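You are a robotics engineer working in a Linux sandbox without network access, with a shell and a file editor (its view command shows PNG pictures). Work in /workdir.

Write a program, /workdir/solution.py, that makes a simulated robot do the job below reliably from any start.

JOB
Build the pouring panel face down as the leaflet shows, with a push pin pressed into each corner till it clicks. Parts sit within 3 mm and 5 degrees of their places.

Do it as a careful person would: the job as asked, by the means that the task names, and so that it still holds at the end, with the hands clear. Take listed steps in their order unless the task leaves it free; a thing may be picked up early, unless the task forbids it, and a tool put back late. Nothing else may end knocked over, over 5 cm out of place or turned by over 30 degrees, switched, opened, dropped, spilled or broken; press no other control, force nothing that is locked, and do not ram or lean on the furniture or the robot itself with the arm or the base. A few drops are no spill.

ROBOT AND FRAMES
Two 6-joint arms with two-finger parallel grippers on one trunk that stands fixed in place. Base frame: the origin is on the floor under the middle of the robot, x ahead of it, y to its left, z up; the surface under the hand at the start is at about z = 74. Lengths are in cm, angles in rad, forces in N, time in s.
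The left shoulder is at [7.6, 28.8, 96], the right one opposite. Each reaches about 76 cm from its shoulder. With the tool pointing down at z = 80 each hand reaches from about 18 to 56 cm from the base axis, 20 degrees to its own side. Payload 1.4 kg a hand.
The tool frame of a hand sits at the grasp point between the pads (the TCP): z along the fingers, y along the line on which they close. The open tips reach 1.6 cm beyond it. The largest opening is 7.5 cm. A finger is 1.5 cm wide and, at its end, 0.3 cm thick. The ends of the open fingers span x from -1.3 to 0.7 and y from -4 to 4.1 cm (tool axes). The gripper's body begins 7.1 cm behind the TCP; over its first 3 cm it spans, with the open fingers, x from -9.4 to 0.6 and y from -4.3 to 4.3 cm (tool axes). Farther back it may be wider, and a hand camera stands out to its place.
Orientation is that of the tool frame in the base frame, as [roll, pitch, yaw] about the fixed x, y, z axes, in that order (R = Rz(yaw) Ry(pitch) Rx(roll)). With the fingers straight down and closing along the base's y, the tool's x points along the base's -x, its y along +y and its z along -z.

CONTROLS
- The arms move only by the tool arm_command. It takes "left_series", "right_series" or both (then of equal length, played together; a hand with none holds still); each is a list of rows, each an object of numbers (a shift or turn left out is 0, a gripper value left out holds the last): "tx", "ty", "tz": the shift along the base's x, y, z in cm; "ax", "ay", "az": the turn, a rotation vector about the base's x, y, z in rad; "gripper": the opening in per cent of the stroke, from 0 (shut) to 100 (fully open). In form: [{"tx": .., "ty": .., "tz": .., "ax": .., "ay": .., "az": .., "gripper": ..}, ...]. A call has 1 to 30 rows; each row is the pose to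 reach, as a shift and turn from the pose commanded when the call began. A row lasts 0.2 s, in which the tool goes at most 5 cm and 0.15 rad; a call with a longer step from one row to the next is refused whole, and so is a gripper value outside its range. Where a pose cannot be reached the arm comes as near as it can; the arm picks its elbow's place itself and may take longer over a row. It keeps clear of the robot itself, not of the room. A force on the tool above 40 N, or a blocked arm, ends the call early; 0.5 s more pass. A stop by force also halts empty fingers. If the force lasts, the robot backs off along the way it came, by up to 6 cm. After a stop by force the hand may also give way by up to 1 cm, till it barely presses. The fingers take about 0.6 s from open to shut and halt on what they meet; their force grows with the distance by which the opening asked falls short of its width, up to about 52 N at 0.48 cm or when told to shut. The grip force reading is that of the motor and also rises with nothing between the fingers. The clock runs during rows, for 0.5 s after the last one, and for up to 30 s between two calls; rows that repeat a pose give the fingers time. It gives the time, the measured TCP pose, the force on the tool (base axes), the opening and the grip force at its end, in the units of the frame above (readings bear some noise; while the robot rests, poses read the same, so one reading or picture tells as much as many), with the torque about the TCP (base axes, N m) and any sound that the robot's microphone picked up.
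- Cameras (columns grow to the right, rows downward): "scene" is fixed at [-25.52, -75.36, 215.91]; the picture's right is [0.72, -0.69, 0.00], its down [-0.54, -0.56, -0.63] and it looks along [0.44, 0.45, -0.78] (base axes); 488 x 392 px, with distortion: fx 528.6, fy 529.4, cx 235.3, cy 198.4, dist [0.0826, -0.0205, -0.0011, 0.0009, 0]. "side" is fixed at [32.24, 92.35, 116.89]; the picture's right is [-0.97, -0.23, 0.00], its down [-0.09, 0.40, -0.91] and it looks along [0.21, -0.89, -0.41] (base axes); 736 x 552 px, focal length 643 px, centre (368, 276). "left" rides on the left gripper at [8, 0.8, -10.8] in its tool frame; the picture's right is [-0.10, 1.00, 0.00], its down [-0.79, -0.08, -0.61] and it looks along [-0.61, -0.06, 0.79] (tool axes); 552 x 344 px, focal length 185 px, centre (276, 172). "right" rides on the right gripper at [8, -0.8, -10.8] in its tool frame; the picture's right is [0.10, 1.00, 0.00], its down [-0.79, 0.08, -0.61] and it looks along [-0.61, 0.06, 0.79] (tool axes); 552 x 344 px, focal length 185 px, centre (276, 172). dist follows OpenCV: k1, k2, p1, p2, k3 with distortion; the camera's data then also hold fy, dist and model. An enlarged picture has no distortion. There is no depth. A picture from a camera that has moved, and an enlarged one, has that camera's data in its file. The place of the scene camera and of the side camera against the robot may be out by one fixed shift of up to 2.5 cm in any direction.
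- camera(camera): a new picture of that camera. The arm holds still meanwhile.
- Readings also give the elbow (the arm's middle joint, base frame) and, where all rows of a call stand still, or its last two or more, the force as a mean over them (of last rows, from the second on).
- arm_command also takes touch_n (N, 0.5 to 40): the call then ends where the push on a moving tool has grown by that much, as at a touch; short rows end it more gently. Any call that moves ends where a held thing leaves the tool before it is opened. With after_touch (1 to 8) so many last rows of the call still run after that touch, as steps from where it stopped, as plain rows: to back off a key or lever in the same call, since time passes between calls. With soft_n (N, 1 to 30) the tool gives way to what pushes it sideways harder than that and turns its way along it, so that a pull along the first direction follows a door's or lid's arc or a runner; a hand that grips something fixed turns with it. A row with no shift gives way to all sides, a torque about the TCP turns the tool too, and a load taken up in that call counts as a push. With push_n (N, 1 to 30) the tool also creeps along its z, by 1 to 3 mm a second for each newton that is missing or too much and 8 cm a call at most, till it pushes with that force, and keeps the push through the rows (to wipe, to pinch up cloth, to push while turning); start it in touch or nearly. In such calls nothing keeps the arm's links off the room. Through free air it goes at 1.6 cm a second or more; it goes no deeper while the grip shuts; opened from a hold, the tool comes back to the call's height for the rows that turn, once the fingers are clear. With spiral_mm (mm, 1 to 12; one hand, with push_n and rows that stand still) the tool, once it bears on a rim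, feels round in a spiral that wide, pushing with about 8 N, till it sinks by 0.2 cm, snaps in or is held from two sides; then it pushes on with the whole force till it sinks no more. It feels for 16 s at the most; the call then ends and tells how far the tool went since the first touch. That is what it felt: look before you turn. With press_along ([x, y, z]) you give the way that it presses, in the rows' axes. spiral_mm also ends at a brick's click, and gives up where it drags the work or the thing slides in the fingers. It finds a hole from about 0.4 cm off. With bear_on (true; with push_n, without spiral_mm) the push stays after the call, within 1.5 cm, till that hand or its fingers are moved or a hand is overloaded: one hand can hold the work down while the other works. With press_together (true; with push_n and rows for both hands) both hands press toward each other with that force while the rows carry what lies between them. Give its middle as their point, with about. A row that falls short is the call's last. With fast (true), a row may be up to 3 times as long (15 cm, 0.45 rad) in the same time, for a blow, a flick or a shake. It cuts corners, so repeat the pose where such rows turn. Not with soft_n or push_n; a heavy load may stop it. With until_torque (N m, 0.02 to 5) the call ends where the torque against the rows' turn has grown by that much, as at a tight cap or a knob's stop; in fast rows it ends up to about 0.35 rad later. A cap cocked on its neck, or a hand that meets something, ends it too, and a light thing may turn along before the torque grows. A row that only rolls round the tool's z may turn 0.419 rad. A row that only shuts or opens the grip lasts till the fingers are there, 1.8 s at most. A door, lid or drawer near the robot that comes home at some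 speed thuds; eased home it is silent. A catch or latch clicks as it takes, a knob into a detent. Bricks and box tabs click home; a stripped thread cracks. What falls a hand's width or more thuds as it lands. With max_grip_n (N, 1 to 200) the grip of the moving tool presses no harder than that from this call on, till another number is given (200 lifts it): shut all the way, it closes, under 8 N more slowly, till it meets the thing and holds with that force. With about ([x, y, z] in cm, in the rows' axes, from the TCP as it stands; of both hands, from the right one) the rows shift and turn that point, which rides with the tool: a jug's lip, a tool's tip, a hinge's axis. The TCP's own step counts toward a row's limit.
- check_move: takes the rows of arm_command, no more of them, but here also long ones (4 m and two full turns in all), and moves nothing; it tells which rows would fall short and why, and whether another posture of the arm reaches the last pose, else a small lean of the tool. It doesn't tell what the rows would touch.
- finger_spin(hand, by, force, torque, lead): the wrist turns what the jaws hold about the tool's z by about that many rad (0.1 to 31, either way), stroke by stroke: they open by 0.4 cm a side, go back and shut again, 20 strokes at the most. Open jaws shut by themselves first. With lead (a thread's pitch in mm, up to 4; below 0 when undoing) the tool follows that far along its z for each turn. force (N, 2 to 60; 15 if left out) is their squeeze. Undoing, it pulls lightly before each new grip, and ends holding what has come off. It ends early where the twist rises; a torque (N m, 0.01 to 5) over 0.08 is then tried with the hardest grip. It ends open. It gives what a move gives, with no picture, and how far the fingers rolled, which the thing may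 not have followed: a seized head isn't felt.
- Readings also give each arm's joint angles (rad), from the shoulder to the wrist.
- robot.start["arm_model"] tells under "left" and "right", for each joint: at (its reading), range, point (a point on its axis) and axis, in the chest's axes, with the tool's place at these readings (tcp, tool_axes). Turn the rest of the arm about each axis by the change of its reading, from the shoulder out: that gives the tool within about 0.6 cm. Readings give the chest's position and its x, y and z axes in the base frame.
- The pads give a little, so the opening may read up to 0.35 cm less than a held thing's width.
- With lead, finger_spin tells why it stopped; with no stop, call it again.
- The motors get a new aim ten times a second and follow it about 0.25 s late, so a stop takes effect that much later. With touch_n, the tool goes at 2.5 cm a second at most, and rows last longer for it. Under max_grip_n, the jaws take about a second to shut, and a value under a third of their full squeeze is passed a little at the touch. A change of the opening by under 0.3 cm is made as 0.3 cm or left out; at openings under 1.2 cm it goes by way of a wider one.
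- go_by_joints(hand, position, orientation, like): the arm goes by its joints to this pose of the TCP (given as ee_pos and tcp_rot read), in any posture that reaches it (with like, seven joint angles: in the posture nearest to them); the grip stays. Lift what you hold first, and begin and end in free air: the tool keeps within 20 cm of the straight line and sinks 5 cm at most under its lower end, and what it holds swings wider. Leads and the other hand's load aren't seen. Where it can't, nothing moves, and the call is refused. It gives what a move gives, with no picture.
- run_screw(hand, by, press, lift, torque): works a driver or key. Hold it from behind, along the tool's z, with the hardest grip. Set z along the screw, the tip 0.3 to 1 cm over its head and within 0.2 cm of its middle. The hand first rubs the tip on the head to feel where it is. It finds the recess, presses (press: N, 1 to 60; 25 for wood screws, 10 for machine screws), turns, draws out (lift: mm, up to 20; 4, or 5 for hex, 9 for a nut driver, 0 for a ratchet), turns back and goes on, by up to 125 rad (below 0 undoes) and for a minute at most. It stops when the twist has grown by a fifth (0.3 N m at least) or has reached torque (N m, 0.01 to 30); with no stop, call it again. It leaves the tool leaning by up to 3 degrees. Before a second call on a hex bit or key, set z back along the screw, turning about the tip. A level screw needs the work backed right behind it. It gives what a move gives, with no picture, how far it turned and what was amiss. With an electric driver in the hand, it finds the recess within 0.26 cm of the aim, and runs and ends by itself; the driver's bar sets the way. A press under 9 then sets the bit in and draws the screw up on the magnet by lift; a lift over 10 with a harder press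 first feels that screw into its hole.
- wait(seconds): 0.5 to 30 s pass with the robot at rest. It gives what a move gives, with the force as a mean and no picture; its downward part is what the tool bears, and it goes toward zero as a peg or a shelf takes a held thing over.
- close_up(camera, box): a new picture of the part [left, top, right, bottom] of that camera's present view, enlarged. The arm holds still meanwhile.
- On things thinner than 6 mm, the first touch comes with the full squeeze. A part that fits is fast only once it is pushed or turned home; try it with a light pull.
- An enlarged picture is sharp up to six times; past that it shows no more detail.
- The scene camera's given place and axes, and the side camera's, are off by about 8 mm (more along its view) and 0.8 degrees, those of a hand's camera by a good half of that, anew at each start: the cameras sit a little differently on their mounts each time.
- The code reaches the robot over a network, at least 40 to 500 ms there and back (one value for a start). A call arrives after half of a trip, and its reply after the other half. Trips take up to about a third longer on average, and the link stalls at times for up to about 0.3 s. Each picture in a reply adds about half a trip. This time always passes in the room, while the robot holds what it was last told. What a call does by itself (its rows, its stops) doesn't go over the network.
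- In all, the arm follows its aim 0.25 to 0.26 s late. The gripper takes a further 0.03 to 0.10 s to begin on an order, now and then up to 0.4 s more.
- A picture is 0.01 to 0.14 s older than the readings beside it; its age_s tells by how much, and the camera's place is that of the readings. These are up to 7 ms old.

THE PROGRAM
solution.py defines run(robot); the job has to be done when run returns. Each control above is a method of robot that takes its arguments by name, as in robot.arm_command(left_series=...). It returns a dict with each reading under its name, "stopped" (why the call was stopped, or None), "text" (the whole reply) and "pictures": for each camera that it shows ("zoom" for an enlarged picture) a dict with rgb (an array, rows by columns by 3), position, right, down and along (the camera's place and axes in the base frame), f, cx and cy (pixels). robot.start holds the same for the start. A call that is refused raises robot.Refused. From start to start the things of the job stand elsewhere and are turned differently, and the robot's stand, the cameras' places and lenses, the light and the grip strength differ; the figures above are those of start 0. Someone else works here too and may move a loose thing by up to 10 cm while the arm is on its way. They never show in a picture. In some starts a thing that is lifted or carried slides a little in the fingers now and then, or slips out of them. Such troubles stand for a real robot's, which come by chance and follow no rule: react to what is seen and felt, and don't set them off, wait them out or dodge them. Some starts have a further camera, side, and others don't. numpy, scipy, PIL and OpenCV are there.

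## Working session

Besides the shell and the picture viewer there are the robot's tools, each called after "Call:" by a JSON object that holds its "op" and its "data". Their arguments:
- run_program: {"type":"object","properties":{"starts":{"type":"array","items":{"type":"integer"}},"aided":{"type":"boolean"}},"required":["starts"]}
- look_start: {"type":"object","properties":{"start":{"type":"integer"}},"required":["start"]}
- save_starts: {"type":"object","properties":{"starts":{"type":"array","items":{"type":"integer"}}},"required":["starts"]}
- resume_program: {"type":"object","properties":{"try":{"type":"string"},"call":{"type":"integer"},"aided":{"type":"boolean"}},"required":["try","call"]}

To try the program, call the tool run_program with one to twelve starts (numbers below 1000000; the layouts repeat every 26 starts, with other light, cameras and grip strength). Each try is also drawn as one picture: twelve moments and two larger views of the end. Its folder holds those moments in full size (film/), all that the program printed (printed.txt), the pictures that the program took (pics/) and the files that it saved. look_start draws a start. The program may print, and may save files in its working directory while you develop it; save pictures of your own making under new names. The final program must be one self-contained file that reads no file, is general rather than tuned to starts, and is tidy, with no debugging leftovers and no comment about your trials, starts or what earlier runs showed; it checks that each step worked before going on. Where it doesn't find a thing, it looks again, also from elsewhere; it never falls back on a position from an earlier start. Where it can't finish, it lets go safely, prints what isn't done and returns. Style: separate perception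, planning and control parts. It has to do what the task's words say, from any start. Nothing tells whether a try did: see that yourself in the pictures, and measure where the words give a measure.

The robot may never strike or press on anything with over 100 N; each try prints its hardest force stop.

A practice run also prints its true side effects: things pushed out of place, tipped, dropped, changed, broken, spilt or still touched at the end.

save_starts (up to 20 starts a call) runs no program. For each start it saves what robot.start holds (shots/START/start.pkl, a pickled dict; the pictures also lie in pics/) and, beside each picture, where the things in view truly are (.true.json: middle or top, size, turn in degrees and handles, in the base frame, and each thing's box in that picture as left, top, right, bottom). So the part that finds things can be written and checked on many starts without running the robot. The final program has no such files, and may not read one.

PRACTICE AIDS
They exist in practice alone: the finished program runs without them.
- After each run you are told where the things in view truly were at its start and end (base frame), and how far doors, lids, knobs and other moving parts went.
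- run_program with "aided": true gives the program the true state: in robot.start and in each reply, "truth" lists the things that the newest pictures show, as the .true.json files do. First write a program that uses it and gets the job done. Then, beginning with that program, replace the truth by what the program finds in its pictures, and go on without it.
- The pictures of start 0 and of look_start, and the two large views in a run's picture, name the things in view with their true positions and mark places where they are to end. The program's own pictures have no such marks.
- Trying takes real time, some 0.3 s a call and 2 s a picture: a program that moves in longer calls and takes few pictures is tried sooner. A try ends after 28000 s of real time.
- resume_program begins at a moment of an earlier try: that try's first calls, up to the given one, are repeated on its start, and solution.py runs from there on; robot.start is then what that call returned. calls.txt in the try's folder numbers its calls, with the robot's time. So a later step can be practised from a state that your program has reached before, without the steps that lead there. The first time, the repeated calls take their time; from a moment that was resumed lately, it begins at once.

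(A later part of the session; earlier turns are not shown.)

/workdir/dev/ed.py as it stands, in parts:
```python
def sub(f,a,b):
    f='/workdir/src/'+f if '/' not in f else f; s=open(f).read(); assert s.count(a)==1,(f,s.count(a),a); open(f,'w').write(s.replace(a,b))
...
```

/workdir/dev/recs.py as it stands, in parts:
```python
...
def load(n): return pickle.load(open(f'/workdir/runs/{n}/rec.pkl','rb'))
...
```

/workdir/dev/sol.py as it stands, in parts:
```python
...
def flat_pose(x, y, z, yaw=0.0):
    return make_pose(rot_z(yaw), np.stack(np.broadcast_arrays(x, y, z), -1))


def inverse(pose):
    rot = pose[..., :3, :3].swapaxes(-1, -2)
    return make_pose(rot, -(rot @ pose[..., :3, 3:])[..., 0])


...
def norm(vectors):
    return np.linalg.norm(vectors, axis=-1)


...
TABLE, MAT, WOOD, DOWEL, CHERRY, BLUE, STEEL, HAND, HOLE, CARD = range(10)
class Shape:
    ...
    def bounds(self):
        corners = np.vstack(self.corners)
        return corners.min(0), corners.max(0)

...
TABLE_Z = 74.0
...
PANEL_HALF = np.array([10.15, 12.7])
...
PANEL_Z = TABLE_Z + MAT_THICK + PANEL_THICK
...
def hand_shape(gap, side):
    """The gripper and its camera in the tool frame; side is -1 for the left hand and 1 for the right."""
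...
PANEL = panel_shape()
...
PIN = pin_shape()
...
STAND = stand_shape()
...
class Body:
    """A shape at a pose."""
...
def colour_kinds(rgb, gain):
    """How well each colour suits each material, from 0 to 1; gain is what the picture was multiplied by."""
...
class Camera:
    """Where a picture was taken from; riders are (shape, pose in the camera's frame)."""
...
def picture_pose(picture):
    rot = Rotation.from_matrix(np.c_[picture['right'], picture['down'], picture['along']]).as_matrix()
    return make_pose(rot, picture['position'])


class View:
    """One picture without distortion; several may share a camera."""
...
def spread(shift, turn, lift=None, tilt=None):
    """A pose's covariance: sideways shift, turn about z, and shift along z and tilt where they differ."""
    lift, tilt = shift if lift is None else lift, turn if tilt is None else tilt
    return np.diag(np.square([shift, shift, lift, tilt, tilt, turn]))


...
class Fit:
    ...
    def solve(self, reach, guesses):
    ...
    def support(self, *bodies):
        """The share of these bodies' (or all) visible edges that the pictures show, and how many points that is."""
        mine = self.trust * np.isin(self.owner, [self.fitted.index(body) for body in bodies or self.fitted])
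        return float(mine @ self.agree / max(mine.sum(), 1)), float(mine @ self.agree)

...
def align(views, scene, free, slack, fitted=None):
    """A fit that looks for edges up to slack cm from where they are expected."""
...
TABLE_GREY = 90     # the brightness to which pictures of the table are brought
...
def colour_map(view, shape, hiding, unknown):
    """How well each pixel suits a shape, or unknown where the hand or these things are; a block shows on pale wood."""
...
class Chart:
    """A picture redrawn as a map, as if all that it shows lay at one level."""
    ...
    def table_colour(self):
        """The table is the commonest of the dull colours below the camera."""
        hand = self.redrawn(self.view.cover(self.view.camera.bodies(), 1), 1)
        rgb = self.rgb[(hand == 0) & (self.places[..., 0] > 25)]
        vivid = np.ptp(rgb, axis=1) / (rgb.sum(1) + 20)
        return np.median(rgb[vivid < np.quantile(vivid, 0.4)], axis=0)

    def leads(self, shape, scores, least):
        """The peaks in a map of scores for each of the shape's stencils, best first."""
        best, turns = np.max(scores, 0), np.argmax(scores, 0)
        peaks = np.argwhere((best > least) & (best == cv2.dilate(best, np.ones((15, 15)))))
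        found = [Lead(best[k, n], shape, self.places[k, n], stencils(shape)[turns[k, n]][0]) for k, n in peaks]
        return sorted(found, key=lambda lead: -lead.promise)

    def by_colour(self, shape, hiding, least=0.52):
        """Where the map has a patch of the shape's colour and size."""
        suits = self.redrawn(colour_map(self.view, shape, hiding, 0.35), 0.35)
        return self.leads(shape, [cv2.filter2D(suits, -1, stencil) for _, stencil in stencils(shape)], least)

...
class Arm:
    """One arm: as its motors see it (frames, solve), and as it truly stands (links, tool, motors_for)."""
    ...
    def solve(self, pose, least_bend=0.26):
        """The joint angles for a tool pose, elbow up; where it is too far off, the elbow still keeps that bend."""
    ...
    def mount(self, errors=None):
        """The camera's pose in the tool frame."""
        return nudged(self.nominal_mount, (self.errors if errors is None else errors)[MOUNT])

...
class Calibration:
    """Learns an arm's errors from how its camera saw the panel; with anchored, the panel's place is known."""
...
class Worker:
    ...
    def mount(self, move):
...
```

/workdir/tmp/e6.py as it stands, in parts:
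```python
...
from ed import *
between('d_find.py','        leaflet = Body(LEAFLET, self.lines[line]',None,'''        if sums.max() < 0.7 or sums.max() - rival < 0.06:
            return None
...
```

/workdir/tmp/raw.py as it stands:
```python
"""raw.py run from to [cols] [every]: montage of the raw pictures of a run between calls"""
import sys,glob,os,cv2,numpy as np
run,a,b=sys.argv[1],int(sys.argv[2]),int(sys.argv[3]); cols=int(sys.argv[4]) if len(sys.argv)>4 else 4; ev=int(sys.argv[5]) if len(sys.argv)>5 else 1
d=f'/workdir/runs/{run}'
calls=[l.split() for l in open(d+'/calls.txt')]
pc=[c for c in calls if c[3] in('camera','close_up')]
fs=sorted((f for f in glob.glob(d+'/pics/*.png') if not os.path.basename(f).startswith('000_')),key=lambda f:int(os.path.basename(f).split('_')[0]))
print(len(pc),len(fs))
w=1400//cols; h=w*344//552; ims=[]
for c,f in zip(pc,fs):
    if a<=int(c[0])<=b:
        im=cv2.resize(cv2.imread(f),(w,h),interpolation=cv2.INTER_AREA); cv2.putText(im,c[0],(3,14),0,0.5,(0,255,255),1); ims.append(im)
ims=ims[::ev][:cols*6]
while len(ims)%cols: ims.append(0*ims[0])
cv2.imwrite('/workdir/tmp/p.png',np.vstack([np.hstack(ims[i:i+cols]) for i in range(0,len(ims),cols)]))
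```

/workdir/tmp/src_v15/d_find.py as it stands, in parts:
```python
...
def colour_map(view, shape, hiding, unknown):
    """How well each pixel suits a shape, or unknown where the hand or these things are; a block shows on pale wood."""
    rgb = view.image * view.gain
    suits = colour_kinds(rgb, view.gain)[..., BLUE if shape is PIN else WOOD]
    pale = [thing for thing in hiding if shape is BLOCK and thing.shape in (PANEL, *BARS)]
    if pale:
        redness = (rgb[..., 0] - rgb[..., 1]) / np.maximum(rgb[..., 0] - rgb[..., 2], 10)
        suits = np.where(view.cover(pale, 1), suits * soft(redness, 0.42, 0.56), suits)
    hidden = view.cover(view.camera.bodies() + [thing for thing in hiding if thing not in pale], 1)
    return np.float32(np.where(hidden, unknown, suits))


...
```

```bash
cd /workdir && cat > tmp/first.py <<'E'
"""first overview of each run: table colour and panel leads"""
import sys,glob,os,json,pickle,cv2,numpy as np
sys.path.insert(0,'/workdir/dev')
from sol import *
st=pickle.load(open('/workdir/shots/0/start.pkl','rb'))
arm=Arm('right',st)
for d in sorted(sum((glob.glob(f'/workdir/runs/{p}*') for p in sys.argv[1:]),[])):
    fs=sorted((f for f in glob.glob(d+'/pics/*_right.png') if not os.path.basename(f).startswith('000_')),key=lambda f:int(os.path.basename(f).split('_')[0]))
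    if not fs: continue
    pic=json.load(open(fs[0][:-3]+'json')); pic['rgb']=cv2.imread(fs[0])[...,::-1]
    tool=picture_pose(pic)@inverse(arm.nominal_mount)
    q=arm.solve(tool); m=arm.mount()
    cam=Camera(arm.tool(q)@m,[(hand_shape(7.6,1),inverse(m))])
    v=View(pic,cam); col=Chart(v,TABLE_Z).table_colour(); v.gain=np.float32(TABLE_GREY/col)
    ch=Chart(v,PANEL_Z); leads=ch.by_colour(PANEL,[],0.1)
    print(d.split('/')[-1],col.round(),[(round(float(l.promise),2),l.place[:2].round().tolist(),round(np.degrees(l.yaw))) for l in leads[:3]])
    if '285' in d:
        s=colour_map(v,PANEL,[],0.35)
        cv2.imwrite('/workdir/tmp/p.png',np.hstack([pic['rgb'][...,::-1],cv2.cvtColor(np.uint8(s*255),cv2.COLOR_GRAY2BGR)]))
E
python3 tmp/first.py 071 072 074 076
```

```text
071_start252 [100.  92.  89.] [(0.84, [41.0, 11.0], 2), (0.58, [12.0, -20.0], -90), (0.41, [41.0, 2.0], 2)]
071_start254 [113. 104.  97.] [(0.55, [45.0, -65.0], -2), (0.53, [51.0, 5.0], 2), (0.52, [23.0, -22.0], -2)]
071_start255 [94. 90. 89.] [(0.84, [47.0, 5.0], 2), (0.58, [50.0, -65.0], -82), (0.46, [17.0, -22.0], 2)]
071_start256 [97. 95. 98.] [(0.85, [53.0, 9.0], 2), (0.55, [24.0, -20.0], 2), (0.47, [25.0, -28.0], 2)]
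071_start257 [152. 147. 144.] [(0.88, [48.0, 2.0], -2), (0.61, [46.0, -64.0], -86), (0.51, [48.0, 10.0], -2)]
071_start258 [124. 121. 119.] [(0.92, [44.0, 3.0], 2), (0.65, [51.0, -65.0], -90), (0.63, [47.0, -65.0], -90)]
071_start259 [90. 85. 84.] [(0.66, [49.0, 16.0], 2), (0.59, [50.0, 20.0], -82), (0.45, [23.0, -19.0], -6)]
071_start260 [110. 105. 104.] [(0.61, [49.0, 10.0], 2), (0.51, [92.0, 35.0], 2), (0.42, [90.0, 24.0], -42)]
071_start261 [154. 148. 140.] [(0.88, [48.0, 1.0], -2), (0.45, [84.0, 28.0], -62), (0.44, [91.0, 33.0], -54)]
071_start262 [130. 123. 119.] [(0.89, [47.0, 6.0], 2), (0.68, [51.0, -65.0], -90), (0.65, [47.0, -65.0], -90)]
071_start263 [113. 103.  93.] [(0.57, [47.0, 16.0], 2), (0.41, [85.0, 13.0], -86), (0.4, [82.0, 9.0], 10)]
071_start264 [103. 100.  98.] [(0.83, [42.0, 13.0], 2), (0.65, [12.0, -21.0], 2), (0.34, [42.0, 2.0], 2)]
072_start262 [131. 125. 120.] [(0.9, [47.0, 6.0], 2), (0.66, [51.0, -65.0], -90), (0.65, [46.0, -65.0], -90)]
072_start265 [150. 143. 134.] [(0.93, [42.0, 16.0], -2), (0.66, [12.0, -21.0], 2), (0.54, [42.0, 10.0], -2)]
072_start266 [134. 131. 138.] [(0.8, [36.0, 16.0], 2), (0.44, [44.0, -53.0], -86), (0.42, [70.0, 27.0], 6)]
072_start267 [114. 112. 113.] [(0.78, [38.0, 14.0], -6), (0.41, [41.0, -55.0], 86), (0.37, [37.0, 3.0], -6)]
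072_start268 [105. 104. 103.] [(0.89, [41.0, 11.0], -2), (0.57, [12.0, -21.0], -2), (0.48, [43.0, -58.0], -86)]
072_start269 [94. 91. 89.] [(0.79, [46.0, 6.0], 2), (0.55, [52.0, -65.0], 2), (0.54, [44.0, -65.0], -2)]
074_start270 [108. 103. 104.] [(0.86, [48.0, 12.0], -2), (0.52, [49.0, 39.0], -86), (0.51, [48.0, 6.0], 2)]
074_start271 [87. 81. 76.] [(0.77, [38.0, 14.0], -2), (0.4, [37.0, 4.0], -10), (0.4, [46.0, -55.0], 82)]
074_start272 [109. 103.  93.] [(0.74, [48.0, 19.0], -2), (0.46, [16.0, -19.0], -2), (0.43, [91.0, 22.0], -70)]
074_start273 [140. 130. 124.] [(0.88, [48.0, 20.0], 2), (0.61, [92.0, 31.0], -90), (0.46, [48.0, 30.0], -2)]
074_start274 [121. 115. 111.] [(0.85, [46.0, 7.0], -2), (0.52, [12.0, -19.0], 86), (0.45, [49.0, -60.0], -86)]
074_start275 [100.  98.  99.] [(0.8, [44.0, 8.0], -2), (0.51, [40.0, -65.0], -2), (0.45, [12.0, -16.0], 2)]
074_start276 [112. 109. 111.] [(0.75, [42.0, 7.0], -2), (0.67, [12.0, -21.0], 2), (0.63, [47.0, -65.0], -2)]
074_start278 [107. 103. 106.] [(0.85, [41.0, 12.0], 2), (0.52, [12.0, -19.0], -90), (0.48, [42.0, 2.0], 2)]
074_start280 [120. 116. 111.] [(0.85, [51.0, 7.0], 2), (0.51, [45.0, -65.0], 2), (0.49, [23.0, -22.0], -2)]
074_start281 [150. 149. 147.] [(0.9, [46.0, 5.0], 2), (0.62, [50.0, -65.0], 82), (0.5, [67.0, 67.0], -86)]
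074_start282 [129. 122. 113.] [(0.77, [53.0, 9.0], 2), (0.55, [23.0, -19.0], 2), (0.38, [49.0, -60.0], 86)]
074_start283 [118. 115. 108.] [(0.92, [48.0, 1.0], -2), (0.52, [48.0, 9.0], -2), (0.46, [39.0, -65.0], -70)]
076_start284 [124. 121. 121.] [(0.86, [43.0, 3.0], 2), (0.69, [51.0, -65.0], -90), (0.63, [47.0, -65.0], -90)]
076_start285 [114. 108. 104.] [(0.47, [23.0, -19.0], -6), (0.42, [92.0, 35.0], -2), (0.41, [92.0, 32.0], -2)]
076_start286 [119. 116. 119.] [(0.75, [47.0, 9.0], 2), (0.48, [92.0, 31.0], -86), (0.42, [17.0, -19.0], 2)]
076_start287 [131. 122. 110.] [(0.69, [48.0, 2.0], -2), (0.41, [53.0, 1.0], -6), (0.4, [22.0, -20.0], -6)]
076_start288 [80. 78. 78.] [(0.91, [47.0, 5.0], 2), (0.65, [41.0, -65.0], -90), (0.46, [86.0, 20.0], 2)]
076_start289 [109. 103.  96.] [(0.84, [47.0, 18.0], 2), (0.46, [17.0, -20.0], 2), (0.41, [48.0, 29.0], -6)]
076_start290 [101.  97.  98.] [(0.83, [42.0, 12.0], 2), (0.68, [12.0, -21.0], -2), (0.43, [48.0, -56.0], -86)]
076_start291 [102.  98. 100.] [(0.85, [41.0, 17.0], -2), (0.61, [12.0, -22.0], 2), (0.54, [16.0, -19.0], -86)]
076_start292 [118. 114. 115.] [(0.72, [36.0, 16.0], 2), (0.42, [44.0, -53.0], -82), (0.33, [70.0, 30.0], 6)]
076_start293 [113. 111. 110.] [(0.79, [38.0, 14.0], -6), (0.43, [38.0, -53.0], 86), (0.38, [37.0, 4.0], -6)]
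076_start294 [140. 133. 136.] [(0.9, [41.0, 11.0], -2), (0.57, [12.0, -21.0], -2), (0.46, [44.0, -58.0], -90)]
076_start295 [104. 101. 106.] [(0.87, [46.0, 6.0], 2), (0.5, [46.0, -1.0], -2), (0.5, [49.0, -61.0], -86)]
```

View /workdir/tmp/p.png

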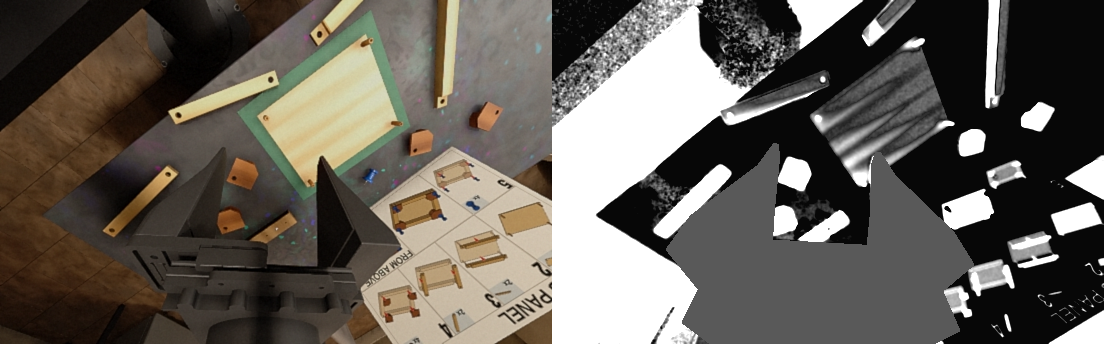

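```bash
cd /workdir && cat > tmp/first2.py <<'E'
"""first overview of each run: score and rank of the true panel among the leads that pass the place filter"""
import sys,glob,os,json,pickle,cv2,re,numpy as np
sys.path.insert(0,'/workdir/dev')
from sol import *
st=pickle.load(open('/workdir/shots/0/start.pkl','rb'))
arm=Arm('right',st)
def truth(s):
    for f in glob.glob(f'/workdir/shots/{s%26}/pics/*.true.json'):
        for t in json.load(open(f)):
            if 'panel' in t.get('name',''): return np.array(t.get('middle') or t.get('top'))[:2]
out=[]
for d in sorted(sum((glob.glob(f'/workdir/runs/{p}*') for p in sys.argv[1:]),[])):
    fs=sorted((f for f in glob.glob(d+'/pics/*_right.png') if not os.path.basename(f).startswith('000_')),key=lambda f:int(os.path.basename(f).split('_')[0]))
    if not fs or int(os.path.basename(fs[0]).split('_')[0])>6: continue
    s=int(re.findall(r'start(\d+)',d)[0]); T=truth(s)
    pic=json.load(open(fs[0][:-3]+'json')); pic['rgb']=cv2.imread(fs[0])[...,::-1]
    tool=picture_pose(pic)@inverse(arm.nominal_mount)
    q=arm.solve(tool); m=arm.mount()
    cam=Camera(arm.tool(q)@m,[(hand_shape(7.6,1),inverse(m))])
    v=View(pic,cam); col=Chart(v,TABLE_Z).table_colour(); v.gain=np.float32(TABLE_GREY/col)
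    ch=Chart(v,PANEL_Z); leads=[l for l in ch.by_colour(PANEL,[],0.05) if norm(l.place[:2]-(48,9))<35 and l.place[0]>STAND.bounds[1][0]+PANEL_HALF[0]]
    k=[i for i,l in enumerate(leads) if T is not None and norm(l.place[:2]-T)<6.5]
    out.append((leads[k[0]].promise if k else 0,k[0] if k else -1,d.split('/')[-1],[(round(float(l.promise),2),l.place[:2].round().tolist(),round(np.degrees(l.yaw))) for l in leads[:4]],T))
print(len(out))
for o in sorted(out,key=lambda o:o[0])[:14]: print(*o)
print([o[:3] for o in out if o[1]!=0])
E
cat shots/0/pics/000_scene.true.json | head -c 600; echo; python3 tmp/first2.py 05 06 07
```

```text
{"time_s": 0.0, "things": [{"name": "long bar", "centre": [48.2, 25.6, 75.0], "size": [25.4, 2.4, 2.0], "yaw": -2.0, "tilt": 0, "foot_top_z": [74.0, 76.0], "box": [157, 155, 218, 197]}, {"name": "short bar", "centre": [46.8, -15.7, 75.0], "size": [20.3, 2.4, 2.0], "yaw": -10.0, "tilt": 0, "foot_top_z": [74.0, 76.0], "box": [242, 228, 299, 265]}, {"name": "long bar", "centre": [31.2, 22.4, 75.0], "size": [25.4, 2.4, 2.0], "yaw": -84.0, "tilt": 0, "foot_top_z": [74.0, 76.0], "box": [128, 185, 186, 230]}, {"name": "short bar", "centre": [42.4, -22.8, 75.0], "size": [20.3, 2.4, 2.0], "yaw": 173.0,Traceback (most recent call last):
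  File "/workdir/tmp/first2.py", line 15, in <module>
    s=int(re.findall(r'start(\d+)',d)[0]); T=truth(s)
                                             ~~~~~^^^
  File "/workdir/tmp/first2.py", line 10, in truth
    if 'panel' in t.get('name',''): return np.array(t.get('middle') or t.get('top'))[:2]
                  ^^^^^
AttributeError: 'str' object has no attribute 'get'
```

```bash
cd /workdir && sed -i "s/for t in json.load(open(f)):/for t in json.load(open(f))['things']:/; s/t.get('middle') or t.get('top')/t['centre']/" tmp/first2.py && python3 tmp/first2.py 04 05 06 07
```

```text
184
0 -1 040_start20 [(0.78, [50.0, 6.0], 2), (0.42, [50.0, 14.0], -6), (0.42, [78.0, -9.0], 82), (0.39, [77.0, -4.0], 18)] None
0 -1 041_start72 [(0.24, [54.0, 40.0], -86), (0.21, [32.0, -22.0], 6), (0.17, [50.0, -25.0], 86), (0.14, [55.0, 26.0], -22)] None
0 -1 043_start98 [(0.88, [50.0, 7.0], 2), (0.38, [51.0, 17.0], -6), (0.32, [49.0, -6.0], -10), (0.32, [48.0, -22.0], -90)] None
0 -1 046_start150 [(0.85, [50.0, 6.0], 2), (0.46, [80.0, 18.0], 2), (0.44, [50.0, 16.0], -2), (0.34, [50.0, -3.0], 2)] None
0 -1 053_start202 [(0.86, [50.0, 6.0], 2), (0.39, [51.0, 16.0], -6), (0.34, [49.0, -6.0], -10), (0.3, [48.0, -22.0], -86)] None
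0 -1 063_start228 [(0.82, [50.0, 6.0], 2), (0.39, [51.0, 14.0], -6), (0.35, [49.0, -6.0], -10), (0.34, [50.0, -3.0], -2)] None
0 -1 071_start254 [(0.53, [51.0, 5.0], 2), (0.3, [50.0, -6.0], -10), (0.3, [48.0, -22.0], -86), (0.27, [54.0, -9.0], 26)] None
0 -1 074_start280 [(0.85, [51.0, 7.0], 2), (0.37, [51.0, 16.0], -6), (0.35, [50.0, -6.0], -10), (0.31, [48.0, -22.0], -86)] None
0.30004662 0 076_start285 [(0.3, [49.0, 14.0], 2), (0.25, [56.0, -15.0], 86), (0.23, [48.0, -19.0], -10), (0.22, [55.0, 14.0], 6)] [47. 12.]
0.4456798 0 043_start94 [(0.45, [42.0, 8.0], -2), (0.34, [72.0, 17.0], 78), (0.32, [71.0, 10.0], 86), (0.31, [80.0, 20.0], 6)] [42.  7.]
0.53029174 0 044_start123 [(0.53, [50.0, 14.0], 2), (0.33, [50.0, 20.0], 6), (0.3, [55.0, 39.0], -82), (0.28, [51.0, 28.0], -10)] [52. 17.]
0.5687326 0 071_start263 [(0.57, [47.0, 16.0], 2), (0.4, [82.0, 9.0], 10), (0.36, [81.0, 18.0], 6), (0.24, [62.0, -7.0], -46)] [47. 17.]
0.5697291 0 040_start0 [(0.57, [47.0, 10.0], -2), (0.37, [46.0, -2.0], -6), (0.33, [42.0, -22.0], 2), (0.29, [52.0, -18.0], 74)] [47.  7.]
0.573651 0 040_start22 [(0.57, [51.0, 9.0], 2), (0.26, [49.0, 0.0], -10), (0.2, [49.0, 40.0], 14), (0.19, [51.0, 22.0], 2)] [52.  7.]
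[(0, -1, '040_start20'), (0, -1, '041_start72'), (0, -1, '043_start98'), (0, -1, '046_start150'), (0, -1, '053_start202'), (0, -1, '063_start228'), (0, -1, '071_start254'), (0, -1, '074_start280')]
```

```bash
cd /workdir && cat > tmp/first3.py <<'E'
import sys,glob,os,json,pickle,cv2,re,numpy as np
sys.path.insert(0,'/workdir/dev')
from sol import *
st=pickle.load(open('/workdir/shots/0/start.pkl','rb'))
arm=Arm('right',st); ims=[]
for d in sys.argv[1:]:
  d='/workdir/runs/'+d
  fs=sorted((f for f in glob.glob(d+'/pics/*_right.png') if not os.path.basename(f).startswith('000_')),key=lambda f:int(os.path.basename(f).split('_')[0]))
  for f in fs[:2]:
    pic=json.load(open(f[:-3]+'json')); pic['rgb']=cv2.imread(f)[...,::-1]
    q=arm.solve(picture_pose(pic)@inverse(arm.nominal_mount)); m=arm.mount()
    cam=Camera(arm.tool(q)@m,[(hand_shape(7.6,1),inverse(m))])
    v=View(pic,cam); col=Chart(v,TABLE_Z).table_colour(); v.gain=np.float32(TABLE_GREY/col)
    ch=Chart(v,PANEL_Z); leads=ch.by_colour(PANEL,[],0.05)
    print(f[-32:],col.round(),[(round(float(l.promise),2),l.place[:2].round().tolist(),round(np.degrees(l.yaw))) for l in leads if l.place[0]>30 and abs(l.place[1])<30][:3])
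    s=colour_map(v,PANEL,[],0.35); g=colour_kinds(v.image*v.gain,v.gain)[...,MAT]
    ims.append(cv2.resize(np.hstack([pic['rgb'][...,::-1]]+[cv2.cvtColor(np.uint8(x*255),cv2.COLOR_GRAY2BGR) for x in (s,g)]),None,fx=.7,fy=.7,interpolation=cv2.INTER_AREA))
cv2.imwrite('/workdir/tmp/p.png',np.vstack(ims))
E
python3 tmp/first3.py 076_start285 041_start72
```

```text
/076_start285/pics/004_right.png [114. 108. 104.] [(0.38, [91.0, 21.0], 2), (0.3, [49.0, 14.0], 2), (0.28, [49.0, -27.0], -74)]
/076_start285/pics/008_right.png [96. 89. 83.] [(0.74, [46.0, 17.0], 2), (0.37, [39.0, 17.0], 2), (0.21, [46.0, 3.0], -2)]
s/041_start72/pics/004_right.png [103. 110. 110.] [(0.21, [32.0, -22.0], 6), (0.17, [50.0, -25.0], 86), (0.14, [55.0, 26.0], -22)]
```

View /workdir/tmp/p.png

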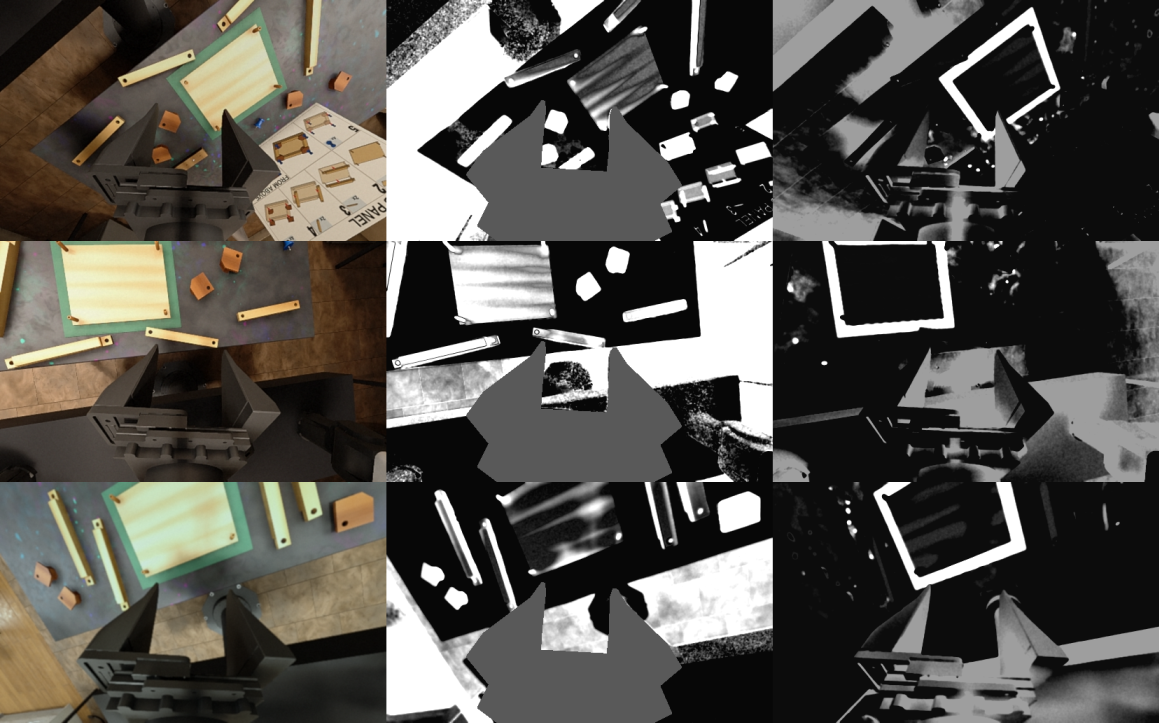

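```bash
cd /workdir && python3 tmp/raw.py 076_start290 640 1089 7 2
```

```text
245 245
```

View /workdir/tmp/p.png

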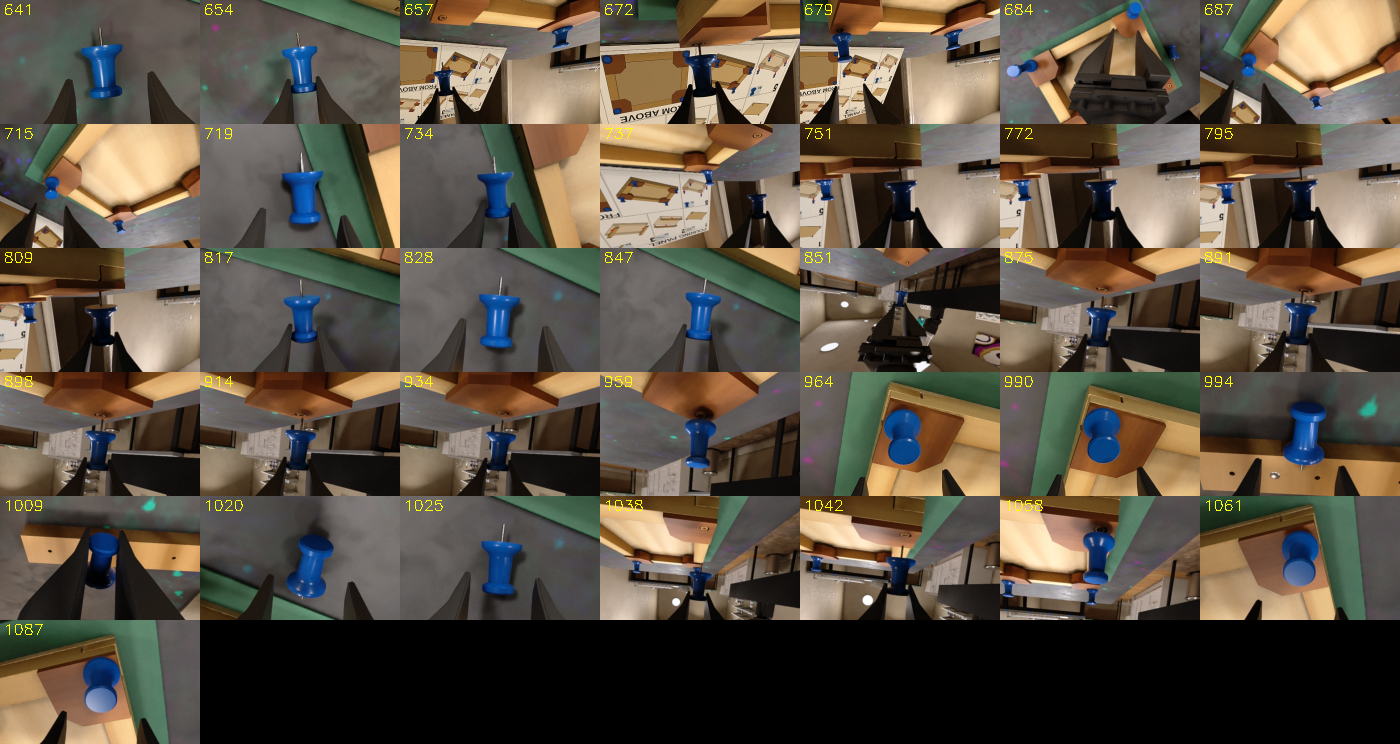

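```bash
cd /workdir && cat dev/ed.py && python3 - <<'E'
import sys; sys.path.insert(0,'dev')
from ed import *
sub('d_find.py','''    """How well each pixel suits a shape, or unknown where the hand or these things are; a block shows on pale wood."""
    rgb = view.image * view.gain
    suits = colour_kinds(rgb, view.gain)[..., BLUE if shape is PIN else WOOD]
''','''    """How well each pixel suits a shape, or unknown where the hand or these things are.

    A block also shows on pale wood; the panel shows against its mat, even where the light washes its colour out.
    """
    rgb = view.image * view.gain
    kinds = colour_kinds(rgb, view.gain)
    suits = kinds[..., BLUE if shape is PIN else WOOD]
    if shape is PANEL:
        suits = (suits + 1 - kinds[..., MAT]) / 2
''')
E
python3 dev/build.py; grep -n "colour_map\|by_colour" src/*.py; sed -i 's/for o in sorted(out,key=lambda o:o\[0\])\[:14\]/for o in sorted([o for o in out if o[4] is not None],key=lambda o:o[0])[:8]/' tmp/first2.py; python3 tmp/first2.py 04 05 06 07; python3 tmp/first3.py 076_start285 041_start72; grep -l "panel is not where" runs/*/log.txt runs/*/printed.txt | tail -20
```

```text
def sub(f,a,b):
    f='/workdir/src/'+f if '/' not in f else f; s=open(f).read(); assert s.count(a)==1,(f,s.count(a),a); open(f,'w').write(s.replace(a,b))
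def between(f,a,b,new):
    f='/workdir/src/'+f if '/' not in f else f; s=open(f).read(); assert s.count(a)==1,(f,s.count(a),a); i=s.index(a); j=len(s) if b is None else s.index(b,i); open(f,'w').write(s[:i]+new+s[j:])
src/d_find.py:34:def colour_map(view, shape, hiding, unknown):
src/d_find.py:98:    def by_colour(self, shape, hiding, least=0.52):
src/d_find.py:100:        suits = self.redrawn(colour_map(self.view, shape, hiding, 0.35), 0.35)
src/d_find.py:124:    suits = colour_map(small, bodies[0].shape, look_alikes(bodies[0].shape, things), 0.5)
src/d_find.py:268:    patches = [chart.by_colour(shape, look_alikes(shape, scene.things)) for shape in (*PARTS, RACK)]
src/h_survey.py:73:        leads = [lead for lead in chart.by_colour(PANEL, [], 0.4)
src/h_survey.py:87:            for _, _, place, yaw in chart.by_colour(PANEL, hand.in_view(chart.view.camera), 0.4)[:2]:
184
0.53842556 0 041_start45 [(0.54, [49.0, 12.0], 2), (0.33, [49.0, 18.0], 2), (0.3, [52.0, 37.0], -90), (0.25, [50.0, 27.0], -6)] [52. 17.]
0.5424077 0 076_start285 [(0.54, [49.0, 14.0], 2), (0.28, [56.0, -12.0], -90), (0.21, [48.0, -13.0], -90), (0.21, [43.0, 14.0], 6)] [47. 12.]
0.5782934 0 067_start233 [(0.58, [49.0, 15.0], 2), (0.57, [49.0, 20.0], -82), (0.3, [57.0, -11.0], -86), (0.23, [49.0, 43.0], -82)] [47. 12.]
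0.60203713 1 041_start41 [(0.62, [44.0, 14.0], -90), (0.6, [44.0, 7.0], -90), (0.56, [44.0, 10.0], -2), (0.26, [55.0, 41.0], 10)] [42.  7.]
0.6033035 0 044_start123 [(0.6, [50.0, 13.0], 2), (0.3, [49.0, 20.0], 2), (0.25, [53.0, 38.0], -90), (0.23, [50.0, 3.0], -2)] [52. 17.]
0.60402936 0 044_start103 [(0.6, [49.0, 15.0], 2), (0.55, [50.0, 19.0], -82), (0.31, [56.0, -12.0], -90), (0.23, [50.0, 42.0], -82)] [47. 12.]
0.60982203 0 042_start77 [(0.61, [49.0, 15.0], 2), (0.55, [49.0, 19.0], -82), (0.3, [57.0, -12.0], -90), (0.23, [49.0, 42.0], -82)] [47. 12.]
0.63013655 0 071_start259 [(0.63, [49.0, 16.0], 2), (0.57, [50.0, 20.0], -82), (0.28, [57.0, -11.0], -90), (0.23, [50.0, 43.0], -82)] [47. 12.]
[(0, -1, '040_start20'), (np.float32(0.60203713), 1, '041_start41'), (0, -1, '041_start72'), (0, -1, '043_start98'), (0, -1, '046_start150'), (0, -1, '053_start202'), (0, -1, '063_start228'), (0, -1, '071_start254'), (0, -1, '074_start280')]
/076_start285/pics/004_right.png [114. 108. 104.] [(0.54, [49.0, 14.0], 2), (0.28, [56.0, -12.0], -90), (0.22, [90.0, 24.0], -90)]
/076_start285/pics/008_right.png [96. 89. 83.] [(0.77, [47.0, 17.0], 2), (0.28, [40.0, 17.0], 2), (0.21, [47.0, -10.0], -90)]
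s/041_start72/pics/004_right.png [103. 110. 110.] [(0.43, [52.0, 5.0], 2), (0.19, [33.0, -23.0], -2), (0.17, [45.0, -23.0], 2)]
runs/042_start68/log.txt
runs/042_start70/log.txt
runs/042_start73/log.txt
runs/046_start144/log.txt
runs/074_start283/log.txt
runs/042_start68/printed.txt
runs/042_start70/printed.txt
runs/042_start73/printed.txt
runs/046_start144/printed.txt
runs/050_start158/printed.txt
runs/050_start171/printed.txt
runs/071_start262/printed.txt
runs/074_start283/printed.txt
```

```bash
cd /workdir && cat > tmp/first4.py <<'E'
"""first overview: margin of the true lead over the best lead with a wrong yaw, for two builds"""
import sys,glob,os,json,pickle,cv2,re,numpy as np
sys.path[:0]=['/workdir/dev','/workdir/tmp']
import sol,final_v15
st=pickle.load(open('/workdir/shots/0/start.pkl','rb'))
out=[]
for d in sorted(sum((glob.glob(f'/workdir/runs/{p}*') for p in sys.argv[1:]),[])):
    fs=sorted((f for f in glob.glob(d+'/pics/*_right.png') if not os.path.basename(f).startswith('000_')),key=lambda f:int(os.path.basename(f).split('_')[0]))
    if not fs or int(os.path.basename(fs[0]).split('_')[0])>6: continue
    pic=json.load(open(fs[0][:-3]+'json')); pic['rgb']=cv2.imread(fs[0])[...,::-1]
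    row=[]
    for S in (final_v15,sol):
        arm=S.Arm('right',st); q=arm.solve(S.picture_pose(pic)@S.inverse(arm.nominal_mount)); m=arm.mount()
        cam=S.Camera(arm.tool(q)@m,[(S.hand_shape(7.6,1),S.inverse(m))])
        v=S.View(pic,cam); col=S.Chart(v,S.TABLE_Z).table_colour(); v.gain=np.float32(S.TABLE_GREY/col)
        leads=[l for l in S.Chart(v,S.PANEL_Z).by_colour(S.PANEL,[],0.05) if S.norm(l.place[:2]-(48,9))<35 and l.place[0]>S.STAND.bounds[1][0]+S.PANEL_HALF[0]]
        good=max([l.promise for l in leads if abs(l.yaw)<0.3],default=0); bad=max([l.promise for l in leads if abs(l.yaw)>0.3],default=0)
        row+=[round(float(good),2),round(float(good-bad),2)]
    out.append((d.split('/')[-1],int(re.findall(r'start(\d+)',d)[0])%26,*row))
for o in sorted(out,key=lambda o:min(o[3],o[5]))[:16]: print(*o)
E
python3 tmp/first4.py 04 05 06 07
```

```text
041_start41 15 0.61 -0.03 0.56 -0.06
041_start72 20 0.21 -0.03 0.43 0.24
067_start233 25 0.6 0.04 0.58 0.01
076_start285 25 0.3 0.05 0.54 0.26
042_start77 25 0.62 0.06 0.61 0.06
044_start103 25 0.61 0.06 0.6 0.06
071_start259 25 0.66 0.07 0.63 0.06
040_start1 1 0.72 0.07 0.69 0.09
043_start94 16 0.45 0.1 0.64 0.4
046_start129 25 0.67 0.13 0.66 0.13
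041_start36 10 0.8 0.19 0.84 0.49
041_start45 19 0.61 0.23 0.54 0.24
044_start123 19 0.53 0.23 0.6 0.35
071_start254 20 0.53 0.23 0.69 0.49
043_start85 7 0.6 0.25 0.63 0.29
070_start244 10 0.8 0.26 0.84 0.43
```

```bash
cd /workdir && sed -n 110,162p src/e_kinematics.py; grep -n "class Calibration" -A52 src/*.py | cut -d- -f3- | head -70; cat > tmp/first5.py <<'E'
"""edge support of each lead of the first overview in the close picture that followed"""
import sys,glob,os,json,pickle,cv2,re,numpy as np
sys.path[:0]=['/workdir/dev']
from sol import *
st=pickle.load(open('/workdir/shots/0/start.pkl','rb'))
def load(f):
    pic=json.load(open(f[:-3]+'json')); pic['rgb']=cv2.imread(f)[...,::-1]; return pic
for d in sorted(sum((glob.glob(f'/workdir/runs/{p}*') for p in sys.argv[1:]),[])):
    fs=sorted((f for f in glob.glob(d+'/pics/*.png') if not os.path.basename(f).startswith('000_')),key=lambda f:int(os.path.basename(f).split('_')[0]))
    if len(fs)<2 or 'right' not in fs[0] or 'zoom' not in fs[1] or int(os.path.basename(fs[0]).split('_')[0])>6: continue
    pic=load(fs[0]); arm=Arm('right',st); q=arm.solve(picture_pose(pic)@inverse(arm.nominal_mount)); m=arm.mount()
    cam=lambda:Camera(arm.tool(q)@m,[(hand_shape(7.6,1),inverse(m))])
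    v=View(pic,cam()); col=Chart(v,TABLE_Z).table_colour(); v.gain=np.float32(TABLE_GREY/col)
    leads=[l for l in Chart(v,PANEL_Z).by_colour(PANEL,[],0.3) if norm(l.place[:2]-(48,9))<35 and l.place[0]>STAND.bounds[1][0]+PANEL_HALF[0]]
    res=[]
    for l in leads[:3]:
        panel=Body(PANEL,flat_pose(*l.place,l.yaw)); cal=Calibration(arm,panel,anchored=False)
        doubt=cal.doubt(q)+spread(0.15,0.005); slack=float(np.clip(2*np.sqrt(np.trace(doubt[:3,:3])+400*np.trace(doubt[3:,3:])),0.8,5))
        z=View(load(fs[1]),cam(),v.gain); fit=align([z],[panel],{z.camera:doubt},slack,[panel]); s,c=fit.support()
        res.append(f'{l.promise:.2f} yaw {np.degrees(l.yaw):.0f} -> {s:.2f}/{c}')
    print(d.split('/')[-1],int(re.findall(r'start(\d+)',d)[0])%26,' | '.join(res))
E
python3 tmp/first5.py 041_start41 067_start233 042_start77 044_start103 071_start259 040_start1 046_start129 076
```

```text
    def lag_for(self, q, force, point):
        """How far the motors must aim beyond q for a point of the tool to push with that force."""
        return self.slope(q, point) @ force / 100 * (1 / STIFFNESS + np.r_[0, self.errors[SAG], 0])

    def steepest(self, pose, points):
        """The turn of one joint alone that takes the points 1 cm lower most steeply, and the way that they go."""
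        slopes = np.array([self.slope(self.motors_for(pose), point) for point in points])
        mean = slopes.mean(0)
        joint = np.argmax(np.abs(mean[:, 2]) / (norm(mean) + norm(np.ptp(slopes, axis=0)) + 3))
        return -np.eye(6)[joint] / mean[joint, 2], -mean[joint] / mean[joint, 2]


class Calibration:
    """Learns an arm's errors from how its camera saw the panel; with anchored, the panel's place is known."""

    SIGHTING_DOUBT = spread(0.06, 0.002)

    def __init__(self, arm, panel, anchored):
        self.arm, self.panel = arm, panel
        self.mean = np.r_[ERROR_MEAN, panel.pose[:2, 3], yaw_of(panel.pose)]
        self.spread = np.r_[ERROR_SPREAD, np.array([6, 6, 0.2]) * (1e-4 if anchored else 1)]
        self.state = np.zeros(len(self.mean))
        self.covariance = np.eye(len(self.mean))
        self.sightings = []

    def unpack(self, state):
        *errors, x, y, yaw = self.mean + self.spread * state
        return np.array(errors), flat_pose(x, y, PANEL_Z, yaw)

    def predict(self, state, q, play):
        errors, panel = self.unpack(state)
        return inverse(panel) @ self.arm.links(q, play, errors)[-1] @ self.arm.mount(errors)

    def doubt(self, q):
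        """The covariance of the camera's pose against the panel at these joint angles."""
        trials = np.array([self.predict(self.state + step, q, 0.0) for step in 1e-3 * np.eye(len(self.state))])
        slope = step_between(self.panel.pose @ self.predict(self.state, q, 0.0), self.panel.pose @ trials) / 1e-3
        return np.einsum('a...i,ab,b...j->...ij', slope, self.covariance, slope, optimize=True)

    def add(self, q, play, camera, doubt):
        weight = np.linalg.cholesky(np.linalg.inv(doubt + self.SIGHTING_DOUBT))
        self.sightings.append((q, play, inverse(self.panel.pose) @ camera, weight))
        qs, plays, seen, weights = map(np.array, zip(*self.sightings))

        def misses(state):
            steps = step_between(self.panel.pose @ self.predict(state, qs, plays), self.panel.pose @ seen)
            scaled = (steps[:, None] @ weights)[:, 0]
            return np.r_[(scaled / (1 + (scaled ** 2).sum(1, keepdims=True) / 100) ** 0.25).ravel(), state]

        best = least_squares(misses, self.state, method='lm', xtol=1e-3, ftol=1e-3)
        self.state, self.covariance = best.x, np.linalg.inv(best.jac.T @ best.jac)
        self.arm.errors, self.panel.pose = self.unpack(self.state)
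src/e_kinematics.py:123:class Calibration:
    """Learns an arm's errors from how its camera saw the panel; with anchored, the panel's place is known."""

    SIGHTING_DOUBT = spread(0.06, 0.002)

    def __init__(self, arm, panel, anchored):
        self.arm, self.panel = arm, panel
        self.mean = np.r_[ERROR_MEAN, panel.pose[:2, 3], yaw_of(panel.pose)]
        self.spread = np.r_[ERROR_SPREAD, np.array([6, 6, 0.2]) * (1e-4 if anchored else 1)]
        self.state = np.zeros(len(self.mean))
        self.covariance = np.eye(len(self.mean))
        self.sightings = []

    def unpack(self, state):
        *errors, x, y, yaw = self.mean + self.spread * state
        return np.array(errors), flat_pose(x, y, PANEL_Z, yaw)

    def predict(self, state, q, play):
        errors, panel = self.unpack(state)
        return inverse(panel) @ self.arm.links(q, play, errors)[-1] @ self.arm.mount(errors)

    def doubt(self, q):
        """The covariance of the camera's pose against the panel at these joint angles."""
        trials = np.array([self.predict(self.state + step, q, 0.0) for step in 1e-3 * np.eye(len(self.state))])
        slope = step_between(self.panel.pose @ self.predict(self.state, q, 0.0), self.panel.pose @ trials) / 1e-3
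        return np.einsum('a...i,ab,b...j->...ij', slope, self.covariance, slope, optimize=True)

    def add(self, q, play, camera, doubt):
        weight = np.linalg.cholesky(np.linalg.inv(doubt + self.SIGHTING_DOUBT))
        self.sightings.append((q, play, inverse(self.panel.pose) @ camera, weight))
        qs, plays, seen, weights = map(np.array, zip(*self.sightings))

        def misses(state):
            steps = step_between(self.panel.pose @ self.predict(state, qs, plays), self.panel.pose @ seen)
            scaled = (steps[:, None] @ weights)[:, 0]
            return np.r_[(scaled / (1 + (scaled ** 2).sum(1, keepdims=True) / 100) ** 0.25).ravel(), state]

        best = least_squares(misses, self.state, method='lm', xtol=1e-3, ftol=1e-3)
        self.state, self.covariance = best.x, np.linalg.inv(best.jac.T @ best.jac)
        self.arm.errors, self.panel.pose = self.unpack(self.state)
040_start1 1 0.69 yaw -2 -> 0.64/213.33475975831595 | 0.60 yaw -90 -> 0.41/112.9440822887591 | 0.31 yaw -90 -> 0.44/58.00293401020992
040_start12 12 0.82 yaw -2 -> 0.59/143.53245332609401
040_start13 13 0.70 yaw 2 -> 0.60/144.91007943195424 | 0.32 yaw -2 -> 0.27/53.68119216778934 | 0.31 yaw 6 -> 0.15/31.996395521096765
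040_start14 14 0.87 yaw -2 -> 0.65/105.840567220529 | 0.37 yaw 2 -> 0.24/55.88009976383565 | 0.34 yaw 2 -> 0.28/50.43352921036224
040_start17 17 0.69 yaw -2 -> 0.64/134.4571644710512 | 0.35 yaw -6 -> 0.26/56.94277585326254
040_start19 19 0.75 yaw 2 -> 0.59/135.6278517381745 | 0.43 yaw 2 -> 0.23/53.83335369231312
041_start41 15 0.62 yaw -90 -> 0.16/44.72017132039471 | 0.60 yaw -90 -> 0.34/104.63330182141603 | 0.56 yaw -2 -> 0.57/194.93743022121072
042_start77 25 0.61 yaw 2 -> 0.59/164.0104253861487 | 0.55 yaw -82 -> 0.19/48.65224778280603 | 0.30 yaw -90 -> 0.14/10.22797315781761
044_start103 25 0.60 yaw 2 -> 0.60/166.73328354617183 | 0.55 yaw -82 -> 0.11/26.73709985933728 | 0.31 yaw -90 -> 0.12/9.256098459520894
046_start129 25 0.66 yaw 2 -> 0.59/163.41844649203964 | 0.52 yaw -82 -> 0.22/53.3699912635057 | 0.31 yaw -86 -> 0.10/8.10115619206054
067_start233 25 0.58 yaw 2 -> 0.57/158.49303913009064 | 0.57 yaw -82 -> 0.16/41.613477939866996 | 0.30 yaw -86 -> 0.14/10.622266421936482
071_start259 25 0.63 yaw 2 -> 0.60/165.08246279262073 | 0.57 yaw -82 -> 0.15/35.28150149879038
076_start284 24 0.88 yaw 2 -> 0.61/155.08748012786305 | 0.36 yaw 2 -> 0.31/71.35080178358507
076_start286 0 0.78 yaw 2 -> 0.59/152.53999102056912 | 0.32 yaw -2 -> 0.21/48.15687609471861
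076_start287 1 0.77 yaw -2 -> 0.54/145.38584862136867
076_start288 2 0.90 yaw 2 -> 0.61/145.79801434965813 | 0.41 yaw 2 -> 0.24/52.84649337448271 | 0.34 yaw 2 -> 0.20/40.91443906272021
076_start289 3 0.86 yaw 2 -> 0.60/155.16436941517063 | 0.38 yaw -2 -> 0.25/54.00050521353801 | 0.30 yaw -50 -> 0.28/30.049180287438894
076_start290 4 0.87 yaw 2 -> 0.58/155.4342942949011 | 0.35 yaw -2 -> 0.18/45.197301769495596 | 0.34 yaw -2 -> 0.26/54.00023901296479
076_start291 5 0.88 yaw -2 -> 0.56/131.95866031462097 | 0.42 yaw -2 -> 0.25/60.78933392969761
076_start292 6 0.75 yaw 2 -> 0.60/118.05279890481194
076_start293 7 0.78 yaw -6 -> 0.60/124.43085989647831 | 0.35 yaw -6 -> 0.24/54.011489717344006 | 0.33 yaw 86 -> 0.36/53.78889585249912
076_start294 8 0.92 yaw -2 -> 0.58/158.8152151485314 | 0.34 yaw -6 -> 0.21/44.28623406900635
076_start295 9 0.89 yaw 2 -> 0.58/147.09745351149144 | 0.41 yaw -2 -> 0.27/65.22757115942323
```

```bash
cd /workdir && python3 tmp/first5.py 04 05 06 07 > tmp/o1.txt; python3 - <<'E'
import re,numpy as np
g=[];b=[]
for l in open('/workdir/tmp/o1.txt'):
    r=[(float(p),int(y),float(s),float(c)) for p,y,s,c in re.findall(r'([\d.]+) yaw (-?\d+) -> ([\d.]+)/([\d.]+)',l)]
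    if not r: print('none',l); continue
    t=max([x for x in r if abs(x[1])<15],key=lambda x:x[0],default=None)
    if t: g.append((t[2],round(t[3]),l.split()[0]))
    b+=[(x[2],round(x[3]),x[0],l.split()[0]) for x in r if x is not t and x[3]>60 and x[0]>0.4]
print(len(g),sorted(g)[:10]); print(sorted(b)[::-1][:10])
E
```

```text
183 [(0.0, 0, '043_start94'), (0.0, 0, '070_start277'), (0.44, 107, '063_start225'), (0.44, 120, '043_start86'), (0.46, 115, '050_start169'), (0.46, 124, '071_start254'), (0.47, 111, '042_start57'), (0.47, 125, '046_start142'), (0.48, 70, '041_start72'), (0.48, 111, '067_start251')]
[(0.41, 113, 0.6, '040_start1'), (0.34, 105, 0.6, '041_start41'), (0.28, 69, 0.42, '042_start68'), (0.27, 65, 0.41, '076_start295'), (0.27, 64, 0.43, '046_start146'), (0.26, 67, 0.42, '074_start283'), (0.25, 71, 0.42, '054_start213'), (0.25, 63, 0.42, '044_start109'), (0.25, 62, 0.43, '053_start205'), (0.25, 61, 0.42, '076_start291')]
```

```bash
cd /workdir && grep -E "043_start94|070_start277" tmp/o1.txt; for r in 043_start94 070_start277; do head -3 runs/$r/printed.txt; head -8 runs/$r/calls.txt | tr '\n' ';'; echo; ls runs/$r/pics | grep png | sort -n | sed -n 4,9p | tr '\n' ' '; echo; done
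```

```text
043_start94 16 0.64 yaw -2 -> 0.00/0.0
070_start277 17 0.71 yaw -2 -> 0.00/0.0
LEFT {} real 868 troubles ['5:the panel is not to be seen', '83:a long bar is not where it was']
1 4.4 s arm_command;2 8.2 s arm_command;3 8.6 s camera;4 9.9 s close_up;5 10.7 s close_up;6 18.0 s arm_command;7 20.6 s arm_command;8 21.0 s camera;
000_side.png 004_right.png 005_zoom.png 006_zoom.png 010_right.png 011_zoom.png 
LEFT {} real 1819 troubles ['14:the right camera does not make o', '17:the panel is not to be seen']
1 4.7 s arm_command;2 8.5 s arm_command;3 8.9 s camera;4 10.4 s close_up;5 11.4 s close_up;6 16.4 s arm_command;7 16.9 s close_up;8 22.2 s arm_command;
000_side.png 004_right.png 005_zoom.png 006_zoom.png 009_zoom.png 012_zoom.png 
```

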